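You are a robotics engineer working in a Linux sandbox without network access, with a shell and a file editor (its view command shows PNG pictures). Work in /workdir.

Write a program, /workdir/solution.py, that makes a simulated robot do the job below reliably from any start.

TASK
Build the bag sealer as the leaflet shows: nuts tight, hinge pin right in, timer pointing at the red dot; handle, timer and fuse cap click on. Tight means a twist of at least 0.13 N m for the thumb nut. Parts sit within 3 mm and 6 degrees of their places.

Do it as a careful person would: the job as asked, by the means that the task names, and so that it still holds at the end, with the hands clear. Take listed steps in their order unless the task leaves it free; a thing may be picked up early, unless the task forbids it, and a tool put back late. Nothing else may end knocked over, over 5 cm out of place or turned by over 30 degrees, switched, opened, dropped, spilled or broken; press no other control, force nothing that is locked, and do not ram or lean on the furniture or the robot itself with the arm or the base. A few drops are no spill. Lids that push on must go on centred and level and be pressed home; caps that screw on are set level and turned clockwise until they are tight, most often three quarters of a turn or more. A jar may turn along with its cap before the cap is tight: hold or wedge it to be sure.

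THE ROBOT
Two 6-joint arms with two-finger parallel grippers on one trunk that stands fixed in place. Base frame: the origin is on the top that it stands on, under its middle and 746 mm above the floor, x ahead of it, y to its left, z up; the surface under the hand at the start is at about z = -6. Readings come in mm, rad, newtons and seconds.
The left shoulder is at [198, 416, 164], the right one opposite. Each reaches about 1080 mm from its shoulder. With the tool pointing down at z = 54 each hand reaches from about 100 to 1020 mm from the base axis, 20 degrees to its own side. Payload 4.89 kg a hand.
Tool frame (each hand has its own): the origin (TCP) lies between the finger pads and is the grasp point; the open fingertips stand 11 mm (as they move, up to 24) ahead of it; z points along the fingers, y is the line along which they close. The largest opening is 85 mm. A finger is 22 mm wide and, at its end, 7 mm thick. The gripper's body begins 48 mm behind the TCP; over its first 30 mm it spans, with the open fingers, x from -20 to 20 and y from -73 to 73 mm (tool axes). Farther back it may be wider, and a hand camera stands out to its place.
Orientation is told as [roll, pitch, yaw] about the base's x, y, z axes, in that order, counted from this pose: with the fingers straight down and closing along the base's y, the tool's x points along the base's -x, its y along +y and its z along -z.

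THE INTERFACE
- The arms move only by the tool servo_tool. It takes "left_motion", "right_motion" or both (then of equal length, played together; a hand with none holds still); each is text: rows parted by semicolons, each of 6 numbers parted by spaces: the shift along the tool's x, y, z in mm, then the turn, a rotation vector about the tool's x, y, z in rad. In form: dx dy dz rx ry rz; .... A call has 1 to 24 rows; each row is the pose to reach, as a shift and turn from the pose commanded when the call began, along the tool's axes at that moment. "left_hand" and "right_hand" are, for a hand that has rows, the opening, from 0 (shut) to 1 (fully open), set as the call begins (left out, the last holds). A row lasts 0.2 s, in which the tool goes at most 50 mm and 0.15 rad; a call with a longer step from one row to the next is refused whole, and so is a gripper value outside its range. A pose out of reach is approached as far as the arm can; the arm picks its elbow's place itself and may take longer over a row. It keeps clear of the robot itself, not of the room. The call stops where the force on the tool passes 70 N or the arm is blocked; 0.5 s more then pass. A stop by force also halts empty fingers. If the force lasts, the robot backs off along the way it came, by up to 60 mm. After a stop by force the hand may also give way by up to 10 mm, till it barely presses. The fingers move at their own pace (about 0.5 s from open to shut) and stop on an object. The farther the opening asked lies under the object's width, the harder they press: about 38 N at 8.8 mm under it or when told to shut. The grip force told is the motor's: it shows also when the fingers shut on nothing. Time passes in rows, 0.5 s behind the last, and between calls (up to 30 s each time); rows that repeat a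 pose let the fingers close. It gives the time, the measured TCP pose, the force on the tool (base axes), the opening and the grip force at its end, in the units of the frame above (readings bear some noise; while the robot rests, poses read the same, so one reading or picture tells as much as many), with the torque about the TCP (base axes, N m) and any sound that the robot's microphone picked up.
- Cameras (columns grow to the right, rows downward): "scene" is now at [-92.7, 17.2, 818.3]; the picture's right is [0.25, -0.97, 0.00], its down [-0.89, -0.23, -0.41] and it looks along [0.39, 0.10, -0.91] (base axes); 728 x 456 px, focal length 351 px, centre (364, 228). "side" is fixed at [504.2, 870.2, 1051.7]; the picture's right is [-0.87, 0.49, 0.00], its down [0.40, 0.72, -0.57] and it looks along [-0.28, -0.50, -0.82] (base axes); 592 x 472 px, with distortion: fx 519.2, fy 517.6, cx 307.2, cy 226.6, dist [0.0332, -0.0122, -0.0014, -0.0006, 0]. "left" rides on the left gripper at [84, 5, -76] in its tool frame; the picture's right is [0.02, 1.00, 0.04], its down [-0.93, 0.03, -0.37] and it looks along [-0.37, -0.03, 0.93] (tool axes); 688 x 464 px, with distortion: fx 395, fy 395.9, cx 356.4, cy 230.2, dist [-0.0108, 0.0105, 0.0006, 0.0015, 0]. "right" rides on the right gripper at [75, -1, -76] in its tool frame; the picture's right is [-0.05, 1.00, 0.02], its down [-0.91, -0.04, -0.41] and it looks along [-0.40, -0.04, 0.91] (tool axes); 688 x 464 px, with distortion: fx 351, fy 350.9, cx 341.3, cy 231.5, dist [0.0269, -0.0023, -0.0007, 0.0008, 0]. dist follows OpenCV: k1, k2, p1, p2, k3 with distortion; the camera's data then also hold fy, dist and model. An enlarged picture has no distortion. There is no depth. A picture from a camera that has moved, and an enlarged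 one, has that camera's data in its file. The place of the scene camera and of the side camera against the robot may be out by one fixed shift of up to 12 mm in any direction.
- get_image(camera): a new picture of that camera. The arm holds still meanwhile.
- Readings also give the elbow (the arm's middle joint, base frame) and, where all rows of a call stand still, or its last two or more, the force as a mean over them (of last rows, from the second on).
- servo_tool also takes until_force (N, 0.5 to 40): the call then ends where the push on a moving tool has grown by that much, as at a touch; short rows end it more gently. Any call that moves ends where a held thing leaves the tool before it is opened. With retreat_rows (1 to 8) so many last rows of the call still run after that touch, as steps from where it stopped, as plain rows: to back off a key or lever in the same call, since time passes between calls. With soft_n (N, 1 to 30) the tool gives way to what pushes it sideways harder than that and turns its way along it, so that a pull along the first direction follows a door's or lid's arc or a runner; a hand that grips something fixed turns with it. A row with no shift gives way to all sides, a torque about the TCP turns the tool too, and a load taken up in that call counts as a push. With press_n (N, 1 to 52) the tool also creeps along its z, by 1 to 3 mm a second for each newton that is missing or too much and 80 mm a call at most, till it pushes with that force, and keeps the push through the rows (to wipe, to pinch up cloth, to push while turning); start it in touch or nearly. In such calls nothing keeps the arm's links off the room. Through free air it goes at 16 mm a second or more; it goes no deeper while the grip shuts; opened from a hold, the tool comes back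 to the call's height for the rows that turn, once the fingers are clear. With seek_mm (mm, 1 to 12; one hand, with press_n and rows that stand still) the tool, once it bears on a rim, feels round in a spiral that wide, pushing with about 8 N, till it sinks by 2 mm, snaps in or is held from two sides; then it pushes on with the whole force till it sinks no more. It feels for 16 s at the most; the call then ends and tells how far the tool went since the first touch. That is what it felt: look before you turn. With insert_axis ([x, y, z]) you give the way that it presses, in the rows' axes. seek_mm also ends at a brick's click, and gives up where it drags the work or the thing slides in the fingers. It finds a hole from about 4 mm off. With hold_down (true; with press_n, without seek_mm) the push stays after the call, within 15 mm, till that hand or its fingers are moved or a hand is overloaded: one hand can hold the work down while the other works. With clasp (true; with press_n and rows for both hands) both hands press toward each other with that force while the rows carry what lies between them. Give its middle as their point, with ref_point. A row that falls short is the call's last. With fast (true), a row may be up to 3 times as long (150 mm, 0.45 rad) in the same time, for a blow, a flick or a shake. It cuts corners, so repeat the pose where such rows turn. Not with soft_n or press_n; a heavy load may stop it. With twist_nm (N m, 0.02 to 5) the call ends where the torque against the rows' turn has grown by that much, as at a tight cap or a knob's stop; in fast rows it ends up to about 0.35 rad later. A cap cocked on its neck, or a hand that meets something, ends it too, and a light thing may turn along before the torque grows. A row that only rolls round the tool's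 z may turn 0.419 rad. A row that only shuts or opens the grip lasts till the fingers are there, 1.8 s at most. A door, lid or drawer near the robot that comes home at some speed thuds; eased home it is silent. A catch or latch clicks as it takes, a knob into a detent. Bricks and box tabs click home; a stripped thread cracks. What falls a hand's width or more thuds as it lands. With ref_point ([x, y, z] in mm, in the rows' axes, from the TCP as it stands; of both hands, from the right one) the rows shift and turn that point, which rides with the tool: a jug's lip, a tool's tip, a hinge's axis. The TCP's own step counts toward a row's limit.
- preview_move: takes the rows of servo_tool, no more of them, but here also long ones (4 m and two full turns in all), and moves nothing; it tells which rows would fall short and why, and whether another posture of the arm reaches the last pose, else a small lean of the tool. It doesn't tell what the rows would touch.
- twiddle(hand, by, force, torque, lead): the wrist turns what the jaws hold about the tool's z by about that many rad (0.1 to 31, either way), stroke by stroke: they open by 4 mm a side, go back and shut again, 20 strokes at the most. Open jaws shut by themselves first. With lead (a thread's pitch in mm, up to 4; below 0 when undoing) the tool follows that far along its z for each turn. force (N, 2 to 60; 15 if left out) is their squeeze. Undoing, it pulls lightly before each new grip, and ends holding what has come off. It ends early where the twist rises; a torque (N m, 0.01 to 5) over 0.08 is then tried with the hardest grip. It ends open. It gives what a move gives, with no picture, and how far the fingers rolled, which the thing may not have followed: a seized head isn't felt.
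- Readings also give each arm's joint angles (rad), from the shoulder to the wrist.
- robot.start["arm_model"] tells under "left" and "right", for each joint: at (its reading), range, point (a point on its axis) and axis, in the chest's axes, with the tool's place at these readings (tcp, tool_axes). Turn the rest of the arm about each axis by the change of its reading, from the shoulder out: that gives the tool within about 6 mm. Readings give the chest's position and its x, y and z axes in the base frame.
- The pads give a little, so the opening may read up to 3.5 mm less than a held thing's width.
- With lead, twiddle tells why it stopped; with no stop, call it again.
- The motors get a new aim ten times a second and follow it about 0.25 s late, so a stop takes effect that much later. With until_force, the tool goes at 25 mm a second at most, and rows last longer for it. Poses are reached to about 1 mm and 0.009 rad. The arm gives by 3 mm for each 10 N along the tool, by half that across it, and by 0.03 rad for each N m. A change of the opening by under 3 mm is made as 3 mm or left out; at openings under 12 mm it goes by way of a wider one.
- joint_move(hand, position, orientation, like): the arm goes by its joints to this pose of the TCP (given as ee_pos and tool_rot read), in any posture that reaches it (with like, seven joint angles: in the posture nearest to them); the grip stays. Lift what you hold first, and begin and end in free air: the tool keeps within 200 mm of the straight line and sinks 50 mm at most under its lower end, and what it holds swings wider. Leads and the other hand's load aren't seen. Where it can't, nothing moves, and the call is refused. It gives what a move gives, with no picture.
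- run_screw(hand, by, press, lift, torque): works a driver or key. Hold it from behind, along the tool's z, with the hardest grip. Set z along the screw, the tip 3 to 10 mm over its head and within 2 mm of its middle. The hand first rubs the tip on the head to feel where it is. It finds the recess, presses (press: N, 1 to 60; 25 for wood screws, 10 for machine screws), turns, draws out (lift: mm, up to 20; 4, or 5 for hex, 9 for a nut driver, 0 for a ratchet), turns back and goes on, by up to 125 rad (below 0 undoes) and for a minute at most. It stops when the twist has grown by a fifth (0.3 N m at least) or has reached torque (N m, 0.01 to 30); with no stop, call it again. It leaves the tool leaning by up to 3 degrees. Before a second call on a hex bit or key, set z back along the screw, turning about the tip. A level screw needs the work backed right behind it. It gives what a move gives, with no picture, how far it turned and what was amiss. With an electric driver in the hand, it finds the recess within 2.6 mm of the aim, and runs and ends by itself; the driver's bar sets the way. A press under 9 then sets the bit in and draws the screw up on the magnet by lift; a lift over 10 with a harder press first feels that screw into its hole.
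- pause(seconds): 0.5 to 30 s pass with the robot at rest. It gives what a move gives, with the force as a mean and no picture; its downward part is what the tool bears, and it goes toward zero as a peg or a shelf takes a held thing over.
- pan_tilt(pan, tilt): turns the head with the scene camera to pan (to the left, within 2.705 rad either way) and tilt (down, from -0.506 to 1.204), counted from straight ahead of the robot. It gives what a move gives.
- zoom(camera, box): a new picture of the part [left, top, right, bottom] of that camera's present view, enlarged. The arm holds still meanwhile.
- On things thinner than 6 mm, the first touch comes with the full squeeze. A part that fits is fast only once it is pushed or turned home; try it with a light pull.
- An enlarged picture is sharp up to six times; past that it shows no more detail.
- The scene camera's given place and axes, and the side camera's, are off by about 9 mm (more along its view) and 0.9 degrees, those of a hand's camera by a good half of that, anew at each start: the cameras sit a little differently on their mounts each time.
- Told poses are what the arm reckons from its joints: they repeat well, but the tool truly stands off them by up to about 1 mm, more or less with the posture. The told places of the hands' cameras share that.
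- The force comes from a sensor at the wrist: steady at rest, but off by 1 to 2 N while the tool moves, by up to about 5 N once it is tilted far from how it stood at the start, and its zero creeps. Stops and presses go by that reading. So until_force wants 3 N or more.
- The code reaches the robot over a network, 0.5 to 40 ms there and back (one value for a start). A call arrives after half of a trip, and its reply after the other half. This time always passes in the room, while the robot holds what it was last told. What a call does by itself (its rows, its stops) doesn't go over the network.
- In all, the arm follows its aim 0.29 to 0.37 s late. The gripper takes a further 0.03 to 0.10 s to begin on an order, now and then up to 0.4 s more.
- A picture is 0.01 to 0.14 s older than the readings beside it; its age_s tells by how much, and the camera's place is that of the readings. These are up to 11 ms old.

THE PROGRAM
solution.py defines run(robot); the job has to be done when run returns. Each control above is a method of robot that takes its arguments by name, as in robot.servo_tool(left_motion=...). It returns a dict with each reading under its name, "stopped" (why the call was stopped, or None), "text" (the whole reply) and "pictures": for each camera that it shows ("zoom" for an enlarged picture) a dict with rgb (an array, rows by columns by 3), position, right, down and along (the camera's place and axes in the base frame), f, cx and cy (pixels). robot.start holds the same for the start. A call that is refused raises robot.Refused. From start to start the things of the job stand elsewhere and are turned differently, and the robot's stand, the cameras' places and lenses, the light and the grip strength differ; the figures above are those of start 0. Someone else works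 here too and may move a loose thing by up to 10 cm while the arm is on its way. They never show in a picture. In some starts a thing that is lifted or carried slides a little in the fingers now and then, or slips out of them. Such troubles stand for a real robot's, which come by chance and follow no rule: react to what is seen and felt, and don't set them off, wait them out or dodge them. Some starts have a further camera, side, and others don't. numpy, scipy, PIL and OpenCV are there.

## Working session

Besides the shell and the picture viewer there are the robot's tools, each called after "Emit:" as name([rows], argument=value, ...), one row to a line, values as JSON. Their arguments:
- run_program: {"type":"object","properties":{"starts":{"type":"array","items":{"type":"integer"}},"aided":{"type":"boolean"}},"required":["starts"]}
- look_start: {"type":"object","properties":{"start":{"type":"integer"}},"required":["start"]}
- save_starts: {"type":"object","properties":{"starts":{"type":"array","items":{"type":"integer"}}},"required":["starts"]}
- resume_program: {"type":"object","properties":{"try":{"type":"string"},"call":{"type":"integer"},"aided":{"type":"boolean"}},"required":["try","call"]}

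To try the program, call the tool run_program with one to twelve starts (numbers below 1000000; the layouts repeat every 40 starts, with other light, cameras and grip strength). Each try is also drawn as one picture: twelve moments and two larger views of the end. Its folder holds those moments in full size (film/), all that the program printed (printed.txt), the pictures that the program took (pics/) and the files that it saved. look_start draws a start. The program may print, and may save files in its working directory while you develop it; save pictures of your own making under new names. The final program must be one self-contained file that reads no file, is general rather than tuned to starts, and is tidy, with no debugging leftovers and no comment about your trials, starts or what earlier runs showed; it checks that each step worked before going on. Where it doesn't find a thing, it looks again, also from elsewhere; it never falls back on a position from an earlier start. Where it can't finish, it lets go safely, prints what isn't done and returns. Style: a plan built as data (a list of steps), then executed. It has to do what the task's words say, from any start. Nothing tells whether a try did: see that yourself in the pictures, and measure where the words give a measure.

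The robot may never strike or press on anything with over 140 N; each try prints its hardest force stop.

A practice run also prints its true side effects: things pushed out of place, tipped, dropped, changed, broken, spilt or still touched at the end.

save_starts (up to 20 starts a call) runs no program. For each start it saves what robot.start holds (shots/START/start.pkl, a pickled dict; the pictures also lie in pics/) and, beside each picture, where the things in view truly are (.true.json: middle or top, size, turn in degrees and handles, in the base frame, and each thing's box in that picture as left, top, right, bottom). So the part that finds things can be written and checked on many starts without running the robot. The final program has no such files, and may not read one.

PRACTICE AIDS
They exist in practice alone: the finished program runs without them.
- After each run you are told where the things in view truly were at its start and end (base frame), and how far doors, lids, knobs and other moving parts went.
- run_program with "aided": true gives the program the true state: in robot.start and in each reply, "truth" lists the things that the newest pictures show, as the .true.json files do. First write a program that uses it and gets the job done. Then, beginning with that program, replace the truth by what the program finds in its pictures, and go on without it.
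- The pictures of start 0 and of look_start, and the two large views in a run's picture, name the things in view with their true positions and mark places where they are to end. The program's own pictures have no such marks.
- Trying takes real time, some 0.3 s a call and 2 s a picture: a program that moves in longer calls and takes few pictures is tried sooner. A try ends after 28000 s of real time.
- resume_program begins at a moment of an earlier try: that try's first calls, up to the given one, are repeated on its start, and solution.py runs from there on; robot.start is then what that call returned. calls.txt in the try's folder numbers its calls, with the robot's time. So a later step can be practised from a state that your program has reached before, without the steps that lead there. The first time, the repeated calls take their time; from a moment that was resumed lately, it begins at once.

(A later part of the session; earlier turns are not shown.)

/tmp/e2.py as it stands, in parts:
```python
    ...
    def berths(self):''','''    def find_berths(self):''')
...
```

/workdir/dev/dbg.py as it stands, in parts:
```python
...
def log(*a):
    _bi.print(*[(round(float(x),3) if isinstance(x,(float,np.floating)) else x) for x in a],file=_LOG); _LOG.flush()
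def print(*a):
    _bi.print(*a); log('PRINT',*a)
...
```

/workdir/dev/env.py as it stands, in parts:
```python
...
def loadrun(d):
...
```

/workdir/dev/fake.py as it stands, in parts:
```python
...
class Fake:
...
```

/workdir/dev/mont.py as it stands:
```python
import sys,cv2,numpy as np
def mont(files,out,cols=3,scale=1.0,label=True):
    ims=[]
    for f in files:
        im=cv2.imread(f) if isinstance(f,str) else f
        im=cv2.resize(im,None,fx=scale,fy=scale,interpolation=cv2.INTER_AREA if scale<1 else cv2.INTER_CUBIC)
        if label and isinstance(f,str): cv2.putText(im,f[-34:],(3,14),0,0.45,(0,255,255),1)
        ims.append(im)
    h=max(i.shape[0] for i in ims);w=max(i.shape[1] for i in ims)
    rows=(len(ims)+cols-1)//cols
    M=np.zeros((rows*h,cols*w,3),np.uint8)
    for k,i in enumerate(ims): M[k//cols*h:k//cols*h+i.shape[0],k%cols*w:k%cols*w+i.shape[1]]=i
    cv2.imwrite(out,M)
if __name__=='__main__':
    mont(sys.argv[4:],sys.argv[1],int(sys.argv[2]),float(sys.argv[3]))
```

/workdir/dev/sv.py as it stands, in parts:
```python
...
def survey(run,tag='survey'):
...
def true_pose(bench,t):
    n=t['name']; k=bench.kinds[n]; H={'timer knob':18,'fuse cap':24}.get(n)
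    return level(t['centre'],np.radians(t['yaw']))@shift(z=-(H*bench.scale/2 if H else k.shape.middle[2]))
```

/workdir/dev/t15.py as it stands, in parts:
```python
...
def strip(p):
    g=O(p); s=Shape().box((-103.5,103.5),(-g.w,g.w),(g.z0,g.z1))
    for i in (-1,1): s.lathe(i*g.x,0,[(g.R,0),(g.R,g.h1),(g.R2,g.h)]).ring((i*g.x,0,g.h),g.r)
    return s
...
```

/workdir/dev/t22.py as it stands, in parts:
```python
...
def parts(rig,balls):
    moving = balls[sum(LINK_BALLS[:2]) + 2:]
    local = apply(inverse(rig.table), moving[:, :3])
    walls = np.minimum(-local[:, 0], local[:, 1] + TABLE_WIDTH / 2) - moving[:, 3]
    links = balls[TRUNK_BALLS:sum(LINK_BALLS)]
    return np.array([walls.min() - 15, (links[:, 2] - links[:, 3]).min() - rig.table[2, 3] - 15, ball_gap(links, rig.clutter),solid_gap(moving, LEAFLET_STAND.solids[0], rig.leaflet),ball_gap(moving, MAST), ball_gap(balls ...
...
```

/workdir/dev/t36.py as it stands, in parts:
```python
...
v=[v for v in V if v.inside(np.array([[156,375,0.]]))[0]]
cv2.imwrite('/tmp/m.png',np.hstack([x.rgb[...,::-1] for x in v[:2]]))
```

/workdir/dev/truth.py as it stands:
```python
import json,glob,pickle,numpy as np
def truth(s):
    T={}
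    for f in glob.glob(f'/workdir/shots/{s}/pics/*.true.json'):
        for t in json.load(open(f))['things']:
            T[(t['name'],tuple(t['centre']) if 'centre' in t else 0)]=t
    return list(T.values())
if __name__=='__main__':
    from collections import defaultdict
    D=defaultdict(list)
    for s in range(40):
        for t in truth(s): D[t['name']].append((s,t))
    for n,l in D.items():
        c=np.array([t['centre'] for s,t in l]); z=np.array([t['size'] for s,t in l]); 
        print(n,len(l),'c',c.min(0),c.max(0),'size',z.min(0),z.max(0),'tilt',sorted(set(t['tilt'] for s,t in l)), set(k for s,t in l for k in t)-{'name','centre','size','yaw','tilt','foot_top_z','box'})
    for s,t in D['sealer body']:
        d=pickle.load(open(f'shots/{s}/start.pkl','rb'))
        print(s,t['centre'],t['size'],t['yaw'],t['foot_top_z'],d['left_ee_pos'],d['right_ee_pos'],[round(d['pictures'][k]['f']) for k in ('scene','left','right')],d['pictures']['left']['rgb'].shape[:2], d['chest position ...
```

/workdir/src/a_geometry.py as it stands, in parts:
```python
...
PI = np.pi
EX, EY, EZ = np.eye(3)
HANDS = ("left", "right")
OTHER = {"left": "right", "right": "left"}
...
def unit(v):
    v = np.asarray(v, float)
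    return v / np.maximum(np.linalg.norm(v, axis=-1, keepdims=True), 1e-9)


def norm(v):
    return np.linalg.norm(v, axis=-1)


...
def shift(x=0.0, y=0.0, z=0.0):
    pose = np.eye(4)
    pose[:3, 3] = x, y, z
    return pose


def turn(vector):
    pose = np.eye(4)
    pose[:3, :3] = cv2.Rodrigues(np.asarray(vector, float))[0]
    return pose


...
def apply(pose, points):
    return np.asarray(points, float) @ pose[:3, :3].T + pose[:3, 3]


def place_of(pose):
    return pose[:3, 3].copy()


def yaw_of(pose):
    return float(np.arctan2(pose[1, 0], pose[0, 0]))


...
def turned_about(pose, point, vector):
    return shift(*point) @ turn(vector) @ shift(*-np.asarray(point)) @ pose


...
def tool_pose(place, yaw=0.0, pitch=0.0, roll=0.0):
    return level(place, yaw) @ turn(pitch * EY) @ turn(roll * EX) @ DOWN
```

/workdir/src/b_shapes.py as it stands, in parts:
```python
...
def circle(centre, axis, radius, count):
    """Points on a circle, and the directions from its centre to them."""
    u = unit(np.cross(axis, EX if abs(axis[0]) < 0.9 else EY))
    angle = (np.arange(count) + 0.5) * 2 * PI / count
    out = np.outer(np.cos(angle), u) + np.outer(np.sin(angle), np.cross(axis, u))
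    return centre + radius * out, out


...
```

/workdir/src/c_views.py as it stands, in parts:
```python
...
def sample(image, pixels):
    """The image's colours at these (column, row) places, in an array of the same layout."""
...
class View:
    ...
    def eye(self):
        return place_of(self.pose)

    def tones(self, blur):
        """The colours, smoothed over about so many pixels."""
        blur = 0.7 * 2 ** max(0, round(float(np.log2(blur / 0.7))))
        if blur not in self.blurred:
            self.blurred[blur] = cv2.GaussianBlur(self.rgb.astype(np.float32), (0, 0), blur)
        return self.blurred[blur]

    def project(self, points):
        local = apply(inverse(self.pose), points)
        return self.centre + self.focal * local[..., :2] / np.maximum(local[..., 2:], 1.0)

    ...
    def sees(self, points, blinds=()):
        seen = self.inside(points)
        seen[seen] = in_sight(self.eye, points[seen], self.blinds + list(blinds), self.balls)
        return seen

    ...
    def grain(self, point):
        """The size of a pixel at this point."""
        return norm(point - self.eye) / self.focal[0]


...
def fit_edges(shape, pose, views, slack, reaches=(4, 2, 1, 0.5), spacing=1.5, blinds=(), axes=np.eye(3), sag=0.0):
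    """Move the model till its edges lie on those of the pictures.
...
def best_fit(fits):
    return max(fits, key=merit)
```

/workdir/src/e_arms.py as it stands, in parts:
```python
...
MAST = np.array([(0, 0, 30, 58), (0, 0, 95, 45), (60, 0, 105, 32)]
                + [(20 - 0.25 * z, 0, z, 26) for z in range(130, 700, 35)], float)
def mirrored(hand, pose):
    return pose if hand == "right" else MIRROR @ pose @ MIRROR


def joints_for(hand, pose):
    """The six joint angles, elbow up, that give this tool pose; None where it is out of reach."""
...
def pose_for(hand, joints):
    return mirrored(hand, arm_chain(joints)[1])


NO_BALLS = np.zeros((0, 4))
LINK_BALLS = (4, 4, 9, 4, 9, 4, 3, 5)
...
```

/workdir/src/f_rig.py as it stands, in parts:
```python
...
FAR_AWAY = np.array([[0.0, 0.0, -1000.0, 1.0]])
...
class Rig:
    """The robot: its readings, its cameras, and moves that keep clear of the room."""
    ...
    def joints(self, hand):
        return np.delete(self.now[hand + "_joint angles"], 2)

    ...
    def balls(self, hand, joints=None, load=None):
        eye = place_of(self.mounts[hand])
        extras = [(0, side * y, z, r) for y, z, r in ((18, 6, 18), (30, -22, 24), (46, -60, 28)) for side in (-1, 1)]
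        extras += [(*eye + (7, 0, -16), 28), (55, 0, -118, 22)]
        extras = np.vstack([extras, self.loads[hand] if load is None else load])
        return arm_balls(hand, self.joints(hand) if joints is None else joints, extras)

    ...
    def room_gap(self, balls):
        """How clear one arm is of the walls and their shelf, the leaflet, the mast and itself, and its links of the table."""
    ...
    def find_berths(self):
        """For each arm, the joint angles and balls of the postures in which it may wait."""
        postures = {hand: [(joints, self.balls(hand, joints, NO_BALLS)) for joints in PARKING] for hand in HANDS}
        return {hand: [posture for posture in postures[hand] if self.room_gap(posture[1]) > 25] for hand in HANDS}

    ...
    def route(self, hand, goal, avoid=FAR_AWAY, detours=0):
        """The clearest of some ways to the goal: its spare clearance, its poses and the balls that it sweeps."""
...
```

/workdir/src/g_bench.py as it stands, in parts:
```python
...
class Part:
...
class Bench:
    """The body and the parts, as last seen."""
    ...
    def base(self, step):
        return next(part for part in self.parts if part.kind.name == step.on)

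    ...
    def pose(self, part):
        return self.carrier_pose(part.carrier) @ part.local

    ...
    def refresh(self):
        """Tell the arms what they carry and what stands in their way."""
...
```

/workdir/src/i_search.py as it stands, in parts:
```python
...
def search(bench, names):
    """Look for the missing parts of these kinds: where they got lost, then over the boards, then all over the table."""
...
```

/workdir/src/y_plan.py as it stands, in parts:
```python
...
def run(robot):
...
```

```bash
cd /workdir/dev && cat env.py fake.py | cut -c1-260; cat t32.py | cut -c1-240; sed -n 915,960p ../runs/015_start219/log.txt | grep -v "pic \|body \|part \|misfit" | cut -c1-200
```

```text
import glob,json,pickle,os,sys,time
for _f in sorted(glob.glob('/workdir/src/[a-z]_*.py')):
    exec(compile(open(_f).read(),_f,'exec'))
sys.path.insert(0,'/workdir/dev')
from mont import mont
from truth import truth
np.set_printoptions(precision=2,suppress=True,linewidth=170)
def loadpic(f):
    d=json.load(open(f[:-4]+'.json')); d['rgb']=cv2.imread(f)[...,::-1].copy()
    for k in ('position','right','down','along'): d[k]=np.array(d[k])
    return d
def draw(view,items,k=1.0,spacing=1.0,r=10):
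    im=cv2.resize(view.rgb[...,::-1],None,fx=k,fy=k,interpolation=cv2.INTER_CUBIC)
    for n,(shape,pose) in enumerate(items):
        loc,_=shape.edges(apply(inverse(pose),view.eye),spacing)
        P=apply(pose,loc); P=P[view.sees(P,items)]
        for u,v in (view.project(P)+0.5)*k-0.5: cv2.circle(im,(int(u*16),int(v*16)),r,[(0,255,0),(255,0,255),(0,255,255)][n%3],-1,cv2.LINE_AA,4)
    return im
def loadrun(d):
    d=glob.glob('/workdir/runs/'+d)[0]
    m=pickle.load(open(d+'/meta.pkl','rb'))
    fs=sorted([f for f in glob.glob(d+'/pics/*.png') if not os.path.basename(f).startswith('000_')],key=lambda f:int(os.path.basename(f).split('_')[0]))
    if len(fs)!=len(m['meta']): print('MISMATCH',len(fs),len(m['meta']))
    m['lenses']={h:Lens(loadpic(d+f'/pics/000_{h}.png')) for h in ('left','right','scene') if os.path.exists(d+f'/pics/000_{h}.png')}
    for x,f in zip(m['meta'],fs):
        x['file']=f; h=x['cam']
        if h in HANDS:
            r=x['now'][h+'_tool_rot']; x['tool']=x.get('base',np.eye(4))@tool_pose(x['now'][h+'_ee_pos'],r[2],r[1],r[0]); x['gap']=x['now'][h+'_finger_gap']
            if x.get('error') is not None and h in m['lenses']: m['lenses'][h].error=x['error']; m['lenses'][h].base=x.get('base',np.eye(4))
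    m['dir']=d
    return m
def viewof(m,x,blind=True):
    if isinstance(x,int): x=m['meta'][x]
    v=View(loadpic(x['file']),m['lenses'][x['cam']],[(finger_shape(x['gap'],0.8),x['tool'])] if blind and 'tool' in x else [])
    v.meta=x
    return v
def loadcal(s):
    m=loadrun(f'006_start{s}'); cal=pickle.load(open(f'/workdir/dev/cal{s}.pkl','rb'))
    for h in HANDS: m['lenses'][h].error=cal[h][0]
    m['scale']=np.mean([cal[h][2] for h in HANDS]); m['z']=np.mean([cal[h][1][2,3] for h in HANDS]); m['body']=cal['left'][1]
    return m
def loadstart(s): return pickle.load(open(f'/workdir/shots/{s}/start.pkl','rb'))
# kinematic stand-in for the robot (no pictures, no contacts)
class Fake:
    class Refused(Exception): pass
    def __init__(s,n): s.start=loadstart(n); s.now=dict(s.start); s.t=0
    def P(s,h): r=s.now[h+'_tool_rot']; return tool_pose(s.now[h+'_ee_pos'],r[2],r[1],r[0])
    def servo_tool(s,**a):
        s.now=dict(s.now,stopped=None,text='')
        for h in HANDS:
            if h+'_motion' in a:
                rows=np.array([r.split() for r in a[h+'_motion'].split(';')],float); s.t+=0.2*len(rows)+0.5
                assert len(rows)<=24
                last=np.eye(4)
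                for r in rows:
                    Q=shift(*r[:3])@turn(r[3:]); d=inverse(last)@Q; last=Q
                    assert norm(place_of(d))<=50 and norm(turn_of(d))<=0.1501,(r,)
                Q=s.P(h)@last; s.now[h+'_ee_pos']=place_of(Q); s.now[h+'_tool_rot']=Rotation.from_matrix((Q@DOWN)[:3,:3]).as_euler('xyz')
                q=joints_for(h,Q); assert q is not None; s.now[h+'_joint angles']=np.insert(q,2,0)
                if h+'_hand' in a: s.now[h+'_finger_gap']=max(85*a[h+'_hand'],getattr(s,'width',0)-1.5)
        return s.now
    def zoom(s,camera,box): return dict(s.now,pictures={'zoom':s.start['pictures'][camera]})
    def get_image(s,camera): return dict(s.now,pictures={camera:s.start['pictures'][camera]})
_tr=Rig.travel
def _travel(self,hand,goal,*a,**k):
    c=self.route(hand,goal)
    if c[0]<0: print('\n   ROUTE',hand,round(c[0],1),place_of(self.pose(hand)),self.joints(hand),place_of(goal),joints_for(hand,goal),round(self.ease(hand,[goal])))
    return _tr(self,hand,goal,*a,**k)
Rig.travel=_travel
# kinematic smoke test of the whole plan with perfect sight
exec(open('/workdir/dev/sv.py').read())
Rig.travel=_tr
VERB=os.environ.get('V')
def log(*a):
    if VERB and str(a[0]).startswith(('choice','handing')): print(round(time.process_time()),*a)
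_fe=fit_edges
def perfect():
    global fit_edges,fit_part,oriented
    fit_edges=lambda shape,pose,*a,**k: Fit(pose.copy(),.8,500,0.,.8)
    fit_part=lambda kind,pose,*a,**k: Fit(pose.copy(),.8,500,0.,.8)
    oriented=lambda k,p,v,b:p
Rig.look=lambda s,*a,**k: type('V',(),dict(pose=np.eye(4)))()
Rig.holds=lambda s,h:True
Fake.twiddle=lambda s,**k: dict(s.now,stopped='x',text='torque asked')
_pick=pick
def pick(b,p,c):
    b.rig.robot.width=c.width
    try: _pick(b,p,c)
    finally: b.rig.robot.width=0
_insp=inspect
def inspect(b,p,s):
    if p.kind.name=='hinge pin' and not hasattr(p,'seen'): p.seen=1; b.put(p,b.seat(s)@shift(z=1.9))
    else: b.put(p,b.seat(s))
    return _insp(b,p,s)
_press=press
def press(b,*a):
    _press(b,*a); b.rig.clicks=1; return 0
for run in (sys.argv[3:] or RUNS[int(sys.argv[1])::int(sys.argv[2])]):
    fit_edges=_fe
    m,b0,V=survey(run); s=int(run.split('start')[1])
    rig=Rig(Fake(s%40)); rig.table=m['table']; rig.leaflet=m["leaflet"]; rig.berths=rig.find_berths(); bench=Bench(rig,m['body'].copy(),m['scale'])
    A=[]
    for t in m['all']:
        if t['name'] in bench.kinds and not any(u['name']==t['name'] and norm(np.array(u['centre'])-t['centre'])<8 for u in A): A.append(t)
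    for t in A:
        k=bench.kinds[t['name']]; P=true_pose(bench,t); c=np.array(t['centre'])
        if t['tilt']>45 or k.name=='pressure arm':
            R=[r for y in ([0] if k.round else np.arange(0,PI,PI/30)) for r in rests(k,level(c,y)) if abs(np.degrees(np.arccos(np.clip(r[2,2],-1,1)))-t['tilt'])<45]
            P=best_fit([_fe(k.shape,shift(*c-apply(r,k.shape.middle))@r,[v for v in V if v.inside(c[None])[0]][:2],(2,2,2,.01,.01,.2),(5,3,1.5),4) for r in R]).pose
        bench.put(Part(k,P),P)
    perfect(); bench.boards.append(rig.clutter); out=[]
    for st in PLAN:
        if not any(p.kind.name==st.name and p.carrier=='table' for p in bench.parts): out.append('-'); continue
        t0=time.time(); t1=rig.robot.t; ok=carry_out(bench,st); out.append(f"{'ok' if ok else 'FAIL'}:{time.time()-t0:.0f}/{rig.robot.t-t1:.0f}")
    clear_hands(rig,bench); print(run,*out,flush=True)
PRINT thumb nut: the arms are in each other's way
PRINT Not done: thumb nut, thumb nut, thumb nut, ceramic fuse, fuse cap, timer knob, pressure arm, hinge pin, arm handle
real time 1788.747 cpu 282.184 MB 346.124
```

```bash
cd /workdir/dev && cat > rs.py <<'E'
# restore rig/bench at a picture of a run
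exec(open('/workdir/dev/sv.py').read())
Rig.travel=_tr
def restore(run,step,pic=None):
    m=loadrun(run); s=int(run.split('start')[1]); S=m['snaps'][step]
    r=Fake(s%40); rig=Rig.__new__(Rig); rig.robot=r; rig.lenses=m['lenses']
    for h in HANDS: vars(rig.lenses[h]).update(S['lenses'][h])
    rig.table,rig.leaflet,rig.mounts,rig.dice,rig.clicks=S['table'],S['leaflet'],S['mounts'],np.random.default_rng(0),0
    rig.now=r.now=dict(S['now'] if pic is None else m['meta'][pic]['now']); rig.aims={h:rig.pose(h) for h in HANDS}
    rig.loads={h:NO_BALLS for h in HANDS}; rig.clutter=FAR_AWAY; rig.berths=rig.find_berths()
    bench=Bench(rig,S['body'].copy(),S['scale']); bench.boards=S['boards']
    for n,l,c,sag in S['parts']: bench.parts.append(Part(bench.kinds[n],l.copy(),c,sag))
    bench.refresh()
    return m,bench,rig
E
cat > t42.py <<'E'
exec(open('/workdir/dev/rs.py').read())
m,bench,rig=restore('015_start219',6,290)
for h in HANDS: print(h,rig.joints(h),place_of(rig.pose(h)),rig.room_gap(rig.balls(h)))
L,R=rig.balls('left'),rig.balls('right')
D=norm(L[:,None,:3]-R[:,:3])-L[:,None,3]-R[:,3]; print(D.min(),np.unravel_index(D.argmin(),D.shape))
for h in HANDS:
    print(h,[ (round(j[0],1),round(rig.route(h,pose_for(h,j),rig.balls(OTHER[h]),15)[0]), round(rig.route(h,pose_for(h,j))[0])) for j,_ in rig.berths[h][::2]])
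import matplotlib; matplotlib.use('Agg')
E
python3 t42.py 2>&1 | tail -12
```

```text
left [ 0.89  0.89  1.    0.87  1.9  -0.2 ] [369.89 -49.42 106.57] 71.49454333241763
right [0.87 0.74 0.63 1.08 1.66 2.85] [421.4 186.3 297.2] 110.01566917614787
38.88514608161759 (np.int64(17), np.int64(17))
left [(np.float64(-2.3), -90, 0), (np.float64(-2.3), -89, 14), (np.float64(-1.8), -88, 11), (np.float64(-1.8), -87, 16), (np.float64(-1.4), -85, 12), (np.float64(-1.4), -89, 18), (np.float64(-1.0), -90, 14), (np.float64(-1.0), -91, 1), (np.float64(-0.7), -92, 10), (np.float64(-0.7), -92, 4), (np.float64(-0.4), -92, 11), (np.float64(-0.4), -90, 1), (np.float64(-0.2), -92, 1), (np.float64(-0.2), -90, 4), (np.float64(0.0), -101, 3), (np.float64(0.0), -92, 7), (np.float64(0.3), -94, 1), (np.float64(0.3), -111, 10), (np.float64(0.6), -83, 12), (np.float64(0.6), -90, 29)]
right [(np.float64(-0.2), -18, 24), (np.float64(0.0), -6, 40), (np.float64(0.3), -81, 40), (np.float64(0.6), -84, 40)]
Traceback (most recent call last):
  File "/workdir/dev/t42.py", line 8, in <module>
    import matplotlib; matplotlib.use('Agg')
    ^^^^^^^^^^^^^^^^^
ModuleNotFoundError: No module named 'matplotlib'
```

```bash
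cd /workdir/dev && cat > t43.py <<'E'
exec(open('/workdir/dev/rs.py').read())
import re
cum=np.cumsum(LINK_BALLS)
def nm(i): 
    k=int(np.searchsorted(cum,i,side='right')); return f"L{k}.{i-(cum[k-1] if k else 0)}"
for d in sorted(glob.glob('/workdir/runs/01[3-5]_start*')):
    L=open(d+'/log.txt').read().split('\n'); hits=[i for i,l in enumerate(L) if "meet the robot" in l]
    if not hits: continue
    run=os.path.basename(d); m,bench,rig=restore(run,0)
    for i in hits:
        n=int(re.search(r'#(\d+)',L[i]).group(1)); x=[x for x in m['meta'] if x['call']<n][-1]
        h='right' if ' r n=' in L[i] else 'left'
        p,r=[eval(re.search(k+r'=(\[.*?\])',L[i]).group(1)) for k in (' p',' r')]
        rig.now=dict(x['now']); pose=rig.lenses[h].base@tool_pose(p,r[2],r[1],r[0]); q=joints_for(h,pose)
        A=rig.balls(h,q); B=np.vstack([rig.balls(OTHER[h]),MAST])
        D=norm(A[:,None,:3]-B[:,:3])-A[:,None,3]-B[:,3]
        o=np.dstack(np.unravel_index(np.argsort(D.ravel()),D.shape))[0]; seen=[];out=[]
        for a,b in o:
            key=(nm(a)[:2],nm(b)[:2])
            if key not in seen: seen.append(key); out.append(f"{nm(a)}-{nm(b)}:{D[a,b]:.0f}")
            if len(out)>2: break
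        print(run[-3:],n,p,q,rig.joints(OTHER[h])[:3],*out)
E
python3 t43.py 2>&1 | tail -22
```

```text
210 565 [96.8, 300.9, 55.1] [ 1.26  0.62  1.6   2.39  1.37 -0.87] [-2.29  0.    1.75] L8.2-L0.1:29 L7.4-L0.2:31 L7.4-L1.0:37
212 545 [111.0, 310.9, 46.4] [ 1.25  0.66  1.56  2.38  1.36 -0.9 ] [-1.79 -0.3   1.95] L7.4-L0.2:26 L8.0-L0.0:29 L7.4-L1.1:31
217 657 [163.0, 372.5, 43.8] [ 1.12  0.86  1.2   2.01  1.05 -1.68] [0.05 0.   1.75] L8.0-L0.0:22 L7.4-L0.2:41 L7.4-L1.1:42
217 705 [163.1, 371.6, 43.1] [ 1.12  0.84  1.24  2.08  1.05 -1.59] [ 0.3  -0.25  1.6 ] L8.0-L0.0:23 L7.4-L0.2:42 L7.4-L1.0:53
217 732 [166.3, 367.4, 39.1] [1.04 0.85 1.35 2.19 0.79 1.56] [ 0.3  -0.25  1.6 ] L8.6-L0.3:25 L8.6-L1.0:31 L7.4-L0.2:67
217 760 [169.2, 364.8, 36.4] [0.98 0.9  1.39 2.19 0.53 1.45] [-2.31 -0.01  1.75] L8.0-L0.0:28 L8.6-L1.1:57 L7.4-L0.1:84
217 775 [168.6, 357.3, 70.1] [ 1.19  0.74  1.32  2.19  1.34 -1.07] [-2.31 -0.01  1.75] L8.3-L0.1:29 L7.4-L0.3:31 L7.4-L1.1:32
217 783 [169.1, 354.3, 76.0] [ 1.19  0.73  1.34  2.21  1.35 -1.01] [-2.31 -0.    1.75] L8.1-L0.1:30 L7.4-L0.3:33 L7.4-L1.1:35
217 789 [167.3, 360.8, 53.7] [ 1.19  0.78  1.29  2.17  1.33 -1.18] [-2.31 -0.    1.75] L8.3-L0.1:28 L7.4-L0.2:28 L7.4-L1.1:30
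217 799 [174.2, 372.9, 59.2] [ 1.19  0.89  1.01  1.8   1.33 -1.95] [0.05 0.   1.75] L8.2-L0.1:26 L7.4-L0.2:29 L7.4-L1.1:30
217 810 [168.6, 357.2, 67.6] [ 1.19  0.75  1.32  2.19  1.34 -1.09] [-2.31 -0.01  1.76] L8.3-L0.1:30 L7.4-L0.3:32 L7.4-L1.1:32
```

```bash
cd /workdir/dev && cat > t44.py <<'E'
exec(open('/workdir/dev/env.py').read())
import re
bad=[];ok=[]
for d in sorted(glob.glob('/workdir/runs/01[3-5]_start*')):
    for l in open(d+'/log.txt'):
        if ' n=' in l and ' p=[' in l and ' servo' in l:
            h='right' if ' r n=' in l else 'left'
            p,r=[eval(re.search(k+r'=(\[.*?\])',l).group(1)) for k in (' p',' r')]
            P=mirrored(h,tool_pose(p,r[2],r[1],r[0]))
            if norm(P[:2,3]-(60,420))<220: (bad if 'meet the robot' in l else ok).append(P)
print(len(bad),len(ok))
def dist(P,z0,z1,a):
    A=place_of(P)+np.linspace(a,-200,80)[:,None]*P[:3,2]; B=np.c_[np.full(30,60),np.full(30,420),np.linspace(z0,z1,30)]
    return norm(A[:,None]-B).min()
R=[]
for z0 in range(20,170,10):
  for z1 in (z0,164,220):
    for a in range(-20,40,5):
        d=np.array([dist(P,z0,z1,a) for P in bad]); R.append((d.std(),z0,z1,a,d.mean()))
for r in sorted(R)[:6]: print(np.array(r), np.sort([dist(P,*r[1:4]) for P in ok])[:8], np.array([dist(P,*r[1:4]) for P in bad]))
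E
python3 t44.py 2>&1 | tail -22
```

```text
11 195
[  1.   110.   110.    25.   132.49] [109.79 110.66 111.71 112.43 112.67 115.84 116.38 116.8 ] [134.44 132.64 131.33 132.09 134.34 132.53 131.34 131.81 132.76 132.16 132.01]
[  1.   110.   164.    25.   132.49] [109.79 110.66 111.71 112.43 112.67 115.84 116.38 116.8 ] [134.44 132.64 131.33 132.09 134.34 132.53 131.34 131.81 132.76 132.16 132.01]
[  1.   110.   220.    25.   132.49] [109.79 110.66 111.71 112.43 112.67 115.84 116.38 116.8 ] [134.44 132.64 131.33 132.09 134.34 132.53 131.34 131.81 132.76 132.16 132.01]
[  1.06 110.   110.    30.   132.33] [109.18 109.77 110.91 111.68 111.86 114.74 115.41 116.05] [134.44 132.64 131.33 132.09 134.12 130.96 131.33 131.8  132.76 132.15 132.  ]
[  1.06 110.   164.    30.   132.33] [109.18 109.77 110.91 111.68 111.86 114.74 115.41 116.05] [134.44 132.64 131.33 132.09 134.12 130.96 131.33 131.8  132.76 132.15 132.  ]
[  1.06 110.   220.    30.   132.33] [109.18 109.77 110.91 111.68 111.86 114.74 115.41 116.05] [134.44 132.64 131.33 132.09 134.12 130.96 131.33 131.8  132.76 132.15 132.  ]
```

```bash
cd /workdir/dev && cat >> t44.py <<'E'
E
python3 - <<'E'
exec(open('/workdir/dev/env.py').read())
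import re
def dist(P,z0,z1,a):
    A=place_of(P)+np.linspace(a,-200,80)[:,None]*P[:3,2]; B=np.c_[np.full(30,60),np.full(30,420),np.linspace(z0,z1,30)]
    return norm(A[:,None]-B).min()
for d in sorted(glob.glob('/workdir/runs/01[3-5]_start*')):
    last=None
    for l in open(d+'/log.txt'):
        if ' n=' in l and ' p=[' in l and ' servo' in l:
            h='right' if ' r n=' in l else 'left'
            p,r=[eval(re.search(k+r'=(\[.*?\])',l).group(1)) for k in (' p',' r')]
            P=mirrored(h,tool_pose(p,r[2],r[1],r[0])); D=dist(P,110,164,25)
            if D<133.5 and 'meet the' not in l and (last is None or norm(np.array(p)-last)>3): print(d[-3:],round(D),l[3:150].split(' F=')[0],l.split('gap=')[1][:10].strip()); last=p
E
```

```text
130 129 #584 t=1289.6 servo hand=60.0 r n=23 p=[52.4,290.4,84.5] r=[-0.503,-0.262,1.955] 60.0/0.1
130 127 #594 t=1302.3 servo until_force=9 r n=4 p=[91.0,304.1,68.5] r=[-0.003,-0.262,1.955] 17.1/39.9
210 117 #561 t=1098.8 servo hand=60.0 r n=6 p=[146.0,331.6,117.5] r=[0.504,-0.26,2.15] 59.9/0.0
212 133 #536 t=953.0 servo hand=60.0 r n=8 p=[76.2,289.6,75.7] r=[-0.501,-0.262,2.166] 60.0/0.1
212 133 #546 t=964.3 servo hand=23.0 r n=3 p=[111.1,310.9,46.3] r=[0.002,-0.26,2.164] 23.2/0.1
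212 133 #547 t=965.6 servo r n=3 p=[116.1,303.4,80.7] r=[0.002,-0.26,2.166] 23.2/0.0
212 131 #548 t=970.4 servo hand=60.0 r n=8 p=[83.6,284.0,97.4] r=[-0.499,-0.262,2.384] 60.4/0.2
212 132 #550 t=972.2 servo r n=5 p=[122.6,302.1,99.0] r=[0.0,-0.262,2.384] 60.4/0.1
217 131 #658 t=1063.7 servo hand=23.0 r n=3 p=[163.0,372.5,43.7] r=[-0.005,-0.522,2.785] 23.2/0.2
217 132 #659 t=1065.0 servo r n=3 p=[179.1,365.9,74.1] r=[-0.005,-0.522,2.785] 23.2/0.0
217 132 #706 t=1169.4 servo hand=23.0 r n=3 p=[163.2,371.6,43.1] r=[-0.002,-0.522,2.705] 23.6/0.0
217 132 #707 t=1170.7 servo r n=3 p=[178.9,364.6,74.8] r=[-0.004,-0.523,2.705] 23.6/0.0
217 111 #741 t=1258.6 servo hand=60.0 r n=10 p=[122.3,321.0,127.1] r=[-0.501,-0.258,2.25] 60.4/0.0
217 131 #743 t=1260.3 servo r n=5 p=[172.8,353.7,94.3] r=[0.004,-0.264,2.249] 60.4/0.1
217 133 #761 t=1298.2 servo hand=23.0 r n=3 p=[169.2,364.8,36.3] r=[0.002,1.047,-0.522] 23.2/0.0
217 116 #764 t=1319.7 servo hand=60.0 r n=24 p=[126.7,316.4,125.8] r=[-0.503,-0.258,2.354] 60.4/0.2
217 132 #766 t=1321.4 servo r n=5 p=[174.0,354.1,93.3] r=[0.0,-0.265,2.354] 60.4/0.0
217 112 #771 t=1344.1 servo hand=60.0 r n=4 p=[122.5,319.0,121.3] r=[-0.501,-0.26,2.271] 60.4/0.1
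217 132 #773 t=1345.8 servo r n=5 p=[172.2,352.9,88.8] r=[-0.001,-0.26,2.271] 60.4/0.0
217 110 #779 t=1372.3 servo hand=60.0 r n=10 p=[119.8,321.1,121.0] r=[-0.501,-0.26,2.218] 60.4/0.1
217 132 #781 t=1374.0 servo r n=5 p=[171.5,352.0,88.4] r=[-0.002,-0.265,2.218] 60.4/0.2
217 116 #785 t=1395.3 servo hand=60.0 r n=24 p=[128.0,316.7,121.3] r=[-0.499,-0.26,2.379] 60.4/0.1
217 133 #787 t=1397.0 servo r n=5 p=[174.5,355.1,88.8] r=[0.002,-0.261,2.383] 60.4/0.1
217 132 #797 t=1433.6 servo r n=5 p=[182.0,372.6,89.1] r=[0.004,-0.262,3.128] 60.4/0.1
217 112 #805 t=1467.7 servo hand=60.0 r n=24 p=[122.7,319.8,122.0] r=[-0.499,-0.258,2.288] 60.4/0.0
217 132 #808 t=1470.4 servo r n=5 p=[172.5,353.0,89.6] r=[-0.003,-0.26,2.293] 60.4/0.0
217 119 #814 t=1496.8 servo hand=60.0 r n=9 p=[130.7,315.2,121.0] r=[-0.501,-0.262,2.417] 60.4/0.1
217 133 #816 t=1498.5 servo r n=5 p=[174.9,355.9,89.2] r=[-0.002,-0.26,2.419] 60.4/0.1
217 133 #818 t=1499.7 servo hand=25.0 r n=2 p=[166.6,363.5,45.2] r=[-0.002,-0.26,2.419] 25.1/0.0
217 132 #821 t=1503.0 servo until_force=4.5 r n=3 p=[163.4,364.8,35.7] r=[-0.002,-0.26,2.419] 25.1/0.0
217 123 #823 t=1506.5 servo until_force=9 r n=5 p=[163.2,365.4,70.1] r=[-0.002,-0.26,2.419] 16.7/34.1
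```

```bash
cd /workdir/dev && n=$(grep -n "handing down" ../runs/015_start206/log.txt | cut -d: -f1 | tr '\n' ' '); echo $n; grep -A7 "handing down" ../runs/015_start206/log.txt | tail -18 | cut -c1-250; python3 - <<'E'
exec(open('/workdir/dev/rs.py').read())
m,bench,rig=restore('015_start206',14)
print('body',place_of(bench.body),yaw_of(bench.body))
for t in m['truth']:
    if t['name'] not in bench.kinds: print(t['name'],t.get('centre'),t.get('size'),t.get('yaw'))
E
```

```text
864 1324 1381 1467
--
handing down [ 438.83 -254.35    8.34] [-0.49  0.87  0.  ]
   #934 t=1756.7 servo r n=24 p=[433.3,-244.9,56.3] r=[0.003,-0.263,2.078] F=[0.9,0.1,-0.4] T=[-0.03,0.11,0.05] gap=35.1/42.2 
   #935 t=1760.7 servo until_force=4 r n=18 p=[433.4,-245.0,26.2] r=[0.003,-0.263,2.078] F=[1.6,0.7,0.3] T=[-0.13,0.16,0.07] gap=35.1/41.6 stopped in row 17 (right hand): the force on the tool changed by as much as was asked; the commanded pose now l
   #936 t=1761.5 servo r n=1 p=[433.6,-245.1,27.3] r=[0.003,-0.263,2.078] F=[1.5,0.2,-0.7] T=[-0.05,0.18,0.07] gap=35.1/42.0 
   #937 t=1763.0 servo hand=42.0 r n=3 p=[433.6,-245.1,27.3] r=[0.003,-0.263,2.078] F=[2.0,0.2,0.0] T=[-0.05,0.24,0.09] gap=41.6/0.0 
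   #938 t=1764.2 servo r n=3 p=[437.2,-253.6,61.2] r=[0.003,-0.263,2.078] F=[1.3,-0.3,-0.7] T=[0.06,0.19,0.04] gap=41.6/0.0 
choice arm handle 19.515 right 44 (array([-5.  , -0.07, 12.  ]), array([-0.87, -0.01, -0.5 ]))
   #939 t=1771.0 servo hand=60.0 r n=15 p=[351.1,-213.1,90.7] r=[-0.499,0.526,2.077] F=[2.8,-0.3,0.7] T=[0.02,0.37,0.01] gap=59.5/0.1 
--
handing down [ 431.14 -240.51   -9.28] [0. 0. 1.]
   #996 t=1885.1 servo r n=22 p=[432.5,-254.4,44.6] r=[0.0,-1.049,1.578] F=[1.6,0.4,-0.9] T=[0.06,0.07,0.22] gap=34.8/40.7 
   #997 t=1886.5 servo until_force=4 r n=19 p=[432.2,-254.5,40.4] r=[0.002,-1.044,1.576] F=[-4.5,-1.2,23.6] T=[-2.97,-0.12,-0.3] gap=34.8/40.5 stopped in row 4 (right hand): the force on the tool changed by as much as was asked; the commanded pose no
   #998 t=1887.4 servo r n=1 p=[432.2,-254.8,41.3] r=[0.002,-1.049,1.576] F=[0.6,-0.6,-0.3] T=[0.07,0.01,0.1] gap=34.8/40.3 
   #999 t=1888.9 servo hand=42.0 r n=3 p=[432.3,-254.6,41.2] r=[0.002,-1.051,1.586] F=[0.5,-0.4,0.1] T=[0.05,-0.01,0.07] gap=42.4/0.0 
   #1000 t=1890.1 servo r n=3 p=[432.8,-284.4,59.9] r=[-0.002,-1.05,1.586] F=[1.2,-0.7,0.2] T=[0.01,0.03,0.15] gap=42.4/0.1 
choice arm handle 1.152 left 44 (array([ 0. ,  0. , 10.5]), array([ 0.,  0., -1.]))
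   #1001 t=1894.8 servo r n=16 p=[555.2,-511.1,276.9] r=[-0.008,-0.005,2.031] F=[1.4,-0.1,0.1] T=[0.0,0.2,0.01] gap=42.4/0.0 
body [ 343.98 -103.87   -9.44] -2.551894299525803
sealer body [343.0, -105.0, 42.0] [296.0, 122.0, 102.0] -146.0
```

```bash
cd /workdir && sed -n '/^class Fit/,$p' src/c_views.py; cat dev/t39.py dev/ed.py
```

```text
class Fit:
    pose: np.ndarray
    score: float = 0.0      # the share of the model's edges that the pictures show
    count: int = 0          # the edge points in sight
    sag: float = 0.0        # by how much the ends of a limp part hang lower than its middle
    weakest: float = 0.0    # the score of the edges that fix the least certain direction


def fit_edges(shape, pose, views, slack, reaches=(4, 2, 1, 0.5), spacing=1.5, blinds=(), axes=np.eye(3), sag=0.0):
    """Move the model till its edges lie on those of the pictures.

    slack is how far it may be expected to shift along and to turn about the given axes (0: not at all).
    """
    slack = np.r_[slack, 4.0 * shape.limp]
    free, moved, fit = slack > 0, np.zeros(7), Fit(pose, sag=sag)
    for reach in reaches:
        found = [find_marks(view, shape, fit, max(reach, 1.5 * view.grain(place_of(pose))), spacing, blinds) for view in views]
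        found = [marks for marks in found if marks]
        if not found:
            return Fit(pose)
        local, normals, strength, eyes, grain = (np.concatenate(column) for column in zip(*found))
        droop = (normals @ fit.pose[:3, 2] * (sagged(local, 1.0) - local)[:, 2:])[..., None]
        for width in (0.7, 0.5, 0.35, 0.25, 0.25):
            points, pivot = apply(fit.pose, sagged(local, fit.sag)), apply(fit.pose, shape.middle)
            miss = np.einsum("nkj,nj->nk", normals, points - eyes)
            sigma = np.maximum(width * reach, 0.6 * grain)
            belief = strength * np.exp(-0.5 * (miss / sigma) ** 2)
            belief /= belief.sum(1, keepdims=True) + 0.15
            weights = (belief / (1 + belief.sum() / FREE_MARKS) / (2 * sigma) ** 2).ravel()
            rows = np.c_[normals @ axes, np.cross((points - pivot)[:, None], normals) @ axes, droop].reshape(-1, 7)[:, free]
            step = np.zeros(7)
            step[free] = -np.linalg.solve((rows.T * weights) @ rows + np.diag(slack[free] ** -2),
                                          (rows.T * weights) @ miss.ravel() + moved[free] / slack[free] ** 2)
            moved += step
            fit.pose = shift(*axes @ step[:3]) @ turned_about(fit.pose, pivot, axes @ step[3:6])
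            fit.sag += step[6]
        support = (strength * np.exp(-0.5 * (miss / np.maximum(sigma, 0.3)) ** 2)).max(1)
        facing = (normals[:, 0] @ fit.pose[:3, :3]) ** 4 + 1e-6
        fit.score, fit.count, fit.weakest = support.mean(), len(support), (support @ facing / facing.sum(0)).min()
    return fit


def merit(fit):
    """How well the pictures bear a fit out; of two that are borne out alike, the one that explains more is better."""
    return fit.score * fit.count ** 0.3


def best_fit(fits):
    return max(fits, key=merit)
exec(open('/workdir/dev/sv.py').read())
def contrast(kind,pose,view,blinds):
    bore=kind.shape.rings[-1][2]
    rims=np.array([apply(pose, circle(0, EZ, bore + side, 24)[0]) for side in (-1.3, 1.3)])
    facing=unit(place_of(pose)-view.eye)@pose[:3,2]
    seen=view.sees(rims[0],blinds)&view.sees(rims[1],blinds)
    if facing>0.08 and seen.sum()>8:
        a,b=np.log(sample(view.tones(1),view.project(rims[:,seen]))+8)
        return round(facing,2),int(seen.sum()),round(float(np.median((b-a).mean(1))),2)
for run in ('013_start28','013_start11','013_start145','013_start130','013_start3','013_start24'):
  for name in ('fuse cap','timer knob'):
    m,b,V=survey(run,name); V+=[viewof(m,i) for i in (68,69) if run=='013_start28']; k=b.kinds[name]; out=[]
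    for v in V:
        t=[t for t in v.meta['truth'] or [] if t['name']==name]
        if not t or v.focal[0]<900: continue
        t=t[0]; c=np.array(t['centre'])
        if t['tilt']<12: R=[true_pose(b,t)]
        else:
            R=[shift(*c)@turn(y*EZ)@turn(np.radians(t['tilt'])*EY)@shift(*-k.shape.middle) for y in np.arange(12)*PI/6]
        f=best_fit([fit_edges(k.shape,r,[v],(.7,.7,.7,.1,.1,.1),(3,2,1,.5),1.5) for r in R])
        for P in (f.pose,f.pose@turned_about(np.eye(4),k.shape.middle,PI*EX)):
            r=contrast(k,P,v,[(b.shape,b.body)])
            if r and (t['tilt']>12 or r[2]>0.1): out.append(f"{m['meta'].index(v.meta) if 0 else [i for i,x in enumerate(m['meta']) if x is v.meta][0]}/{t['tilt']:.0f}:{r[0]},{r[1]},{r[2]}")
    print(run[4:],name,*out)
def sub(p,a,b,n=1):
    p='/workdir/src/'+p; s=open(p).read()
    assert s.count(a)>=1,(p,a)
    assert n==0 or s.count(a)==n,(p,a,s.count(a))
    open(p,'w').write(s.replace(a,b))
def cut(p,a,b,new):
    p='/workdir/src/'+p; s=open(p).read(); i=s.index(a); j=s.index(b,i+1) if b else len(s)
    open(p,'w').write(s[:i]+new+s[j:])
```

```bash
cd /workdir/dev && cat > t45.py <<'E'
exec(open('/workdir/dev/sv.py').read())
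def contrast(kind,pose,view,blinds):
    facing = unit(place_of(pose) - view.eye) @ pose[:3, 2]
    rims = np.array([apply(pose, circle(0, EZ, share * kind.shape.corners[:, 0].max(), 60)[0]) for share in (0.61, 0.87)])
    seen = view.sees(rims, blinds).all(0)
    if facing < 0.1 or seen.mean() < 0.4: return
    inner, outer = np.log(sample(view.tones(1), view.project(rims[:, seen])) + 8)
    return round(facing,2),np.round(np.quantile((outer-inner).mean(1),(.5,.7,.85)),2)
ims=[]
for run in ('013_start28','015_start239','015_start201','015_start208'):
    name='fuse cap'
    m,b,V=survey(run,name); V+=survey(run)[2]; k=b.kinds[name]; out=[]
    for v in V:
        t=[t for t in v.meta['truth'] or [] if t['name']==name]
        if not t or v.focal[0]<900: continue
        t=t[0]; c=np.array(t['centre'])
        if norm(v.project(c[None])[0]-v.size/2)>120: continue
        if t['tilt']<12: R=[true_pose(b,t)]
        else: R=[shift(*c)@turn(y*EZ)@turn(np.radians(t['tilt'])*EY)@shift(*-k.shape.middle) for y in np.arange(12)*PI/6]
        f=best_fit([fit_edges(k.shape,r,[v],(.7,.7,.7,.1,.1,.1),(3,2,1,.5),1.5) for r in R])
        for P in (f.pose,f.pose@turned_about(np.eye(4),k.shape.middle,PI*EX)):
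            r=contrast(k,P,v,[(b.shape,b.body)])
            if r:
                u=v.project(c[None])[0].astype(int); s=int(20/v.grain(c)); im=cv2.resize(cv2.getRectSubPix(v.rgb,(2*s,2*s),(float(u[0]),float(u[1]))),(170,170))[...,::-1].copy()
                cv2.putText(im,f"{r[0]} {run[-3:]}",(2,12),0,.4,(255,255,0)); cv2.putText(im,f"{r[1]}",(2,164),0,.4,(255,255,0)); ims.append(im)
while len(ims)%8: ims.append(0*ims[0])
cv2.imwrite('/tmp/m.png',np.vstack([np.hstack(ims[i:i+8]) for i in range(0,len(ims),8)])); print(len(ims))
E
python3 t45.py
```

```text
64
```

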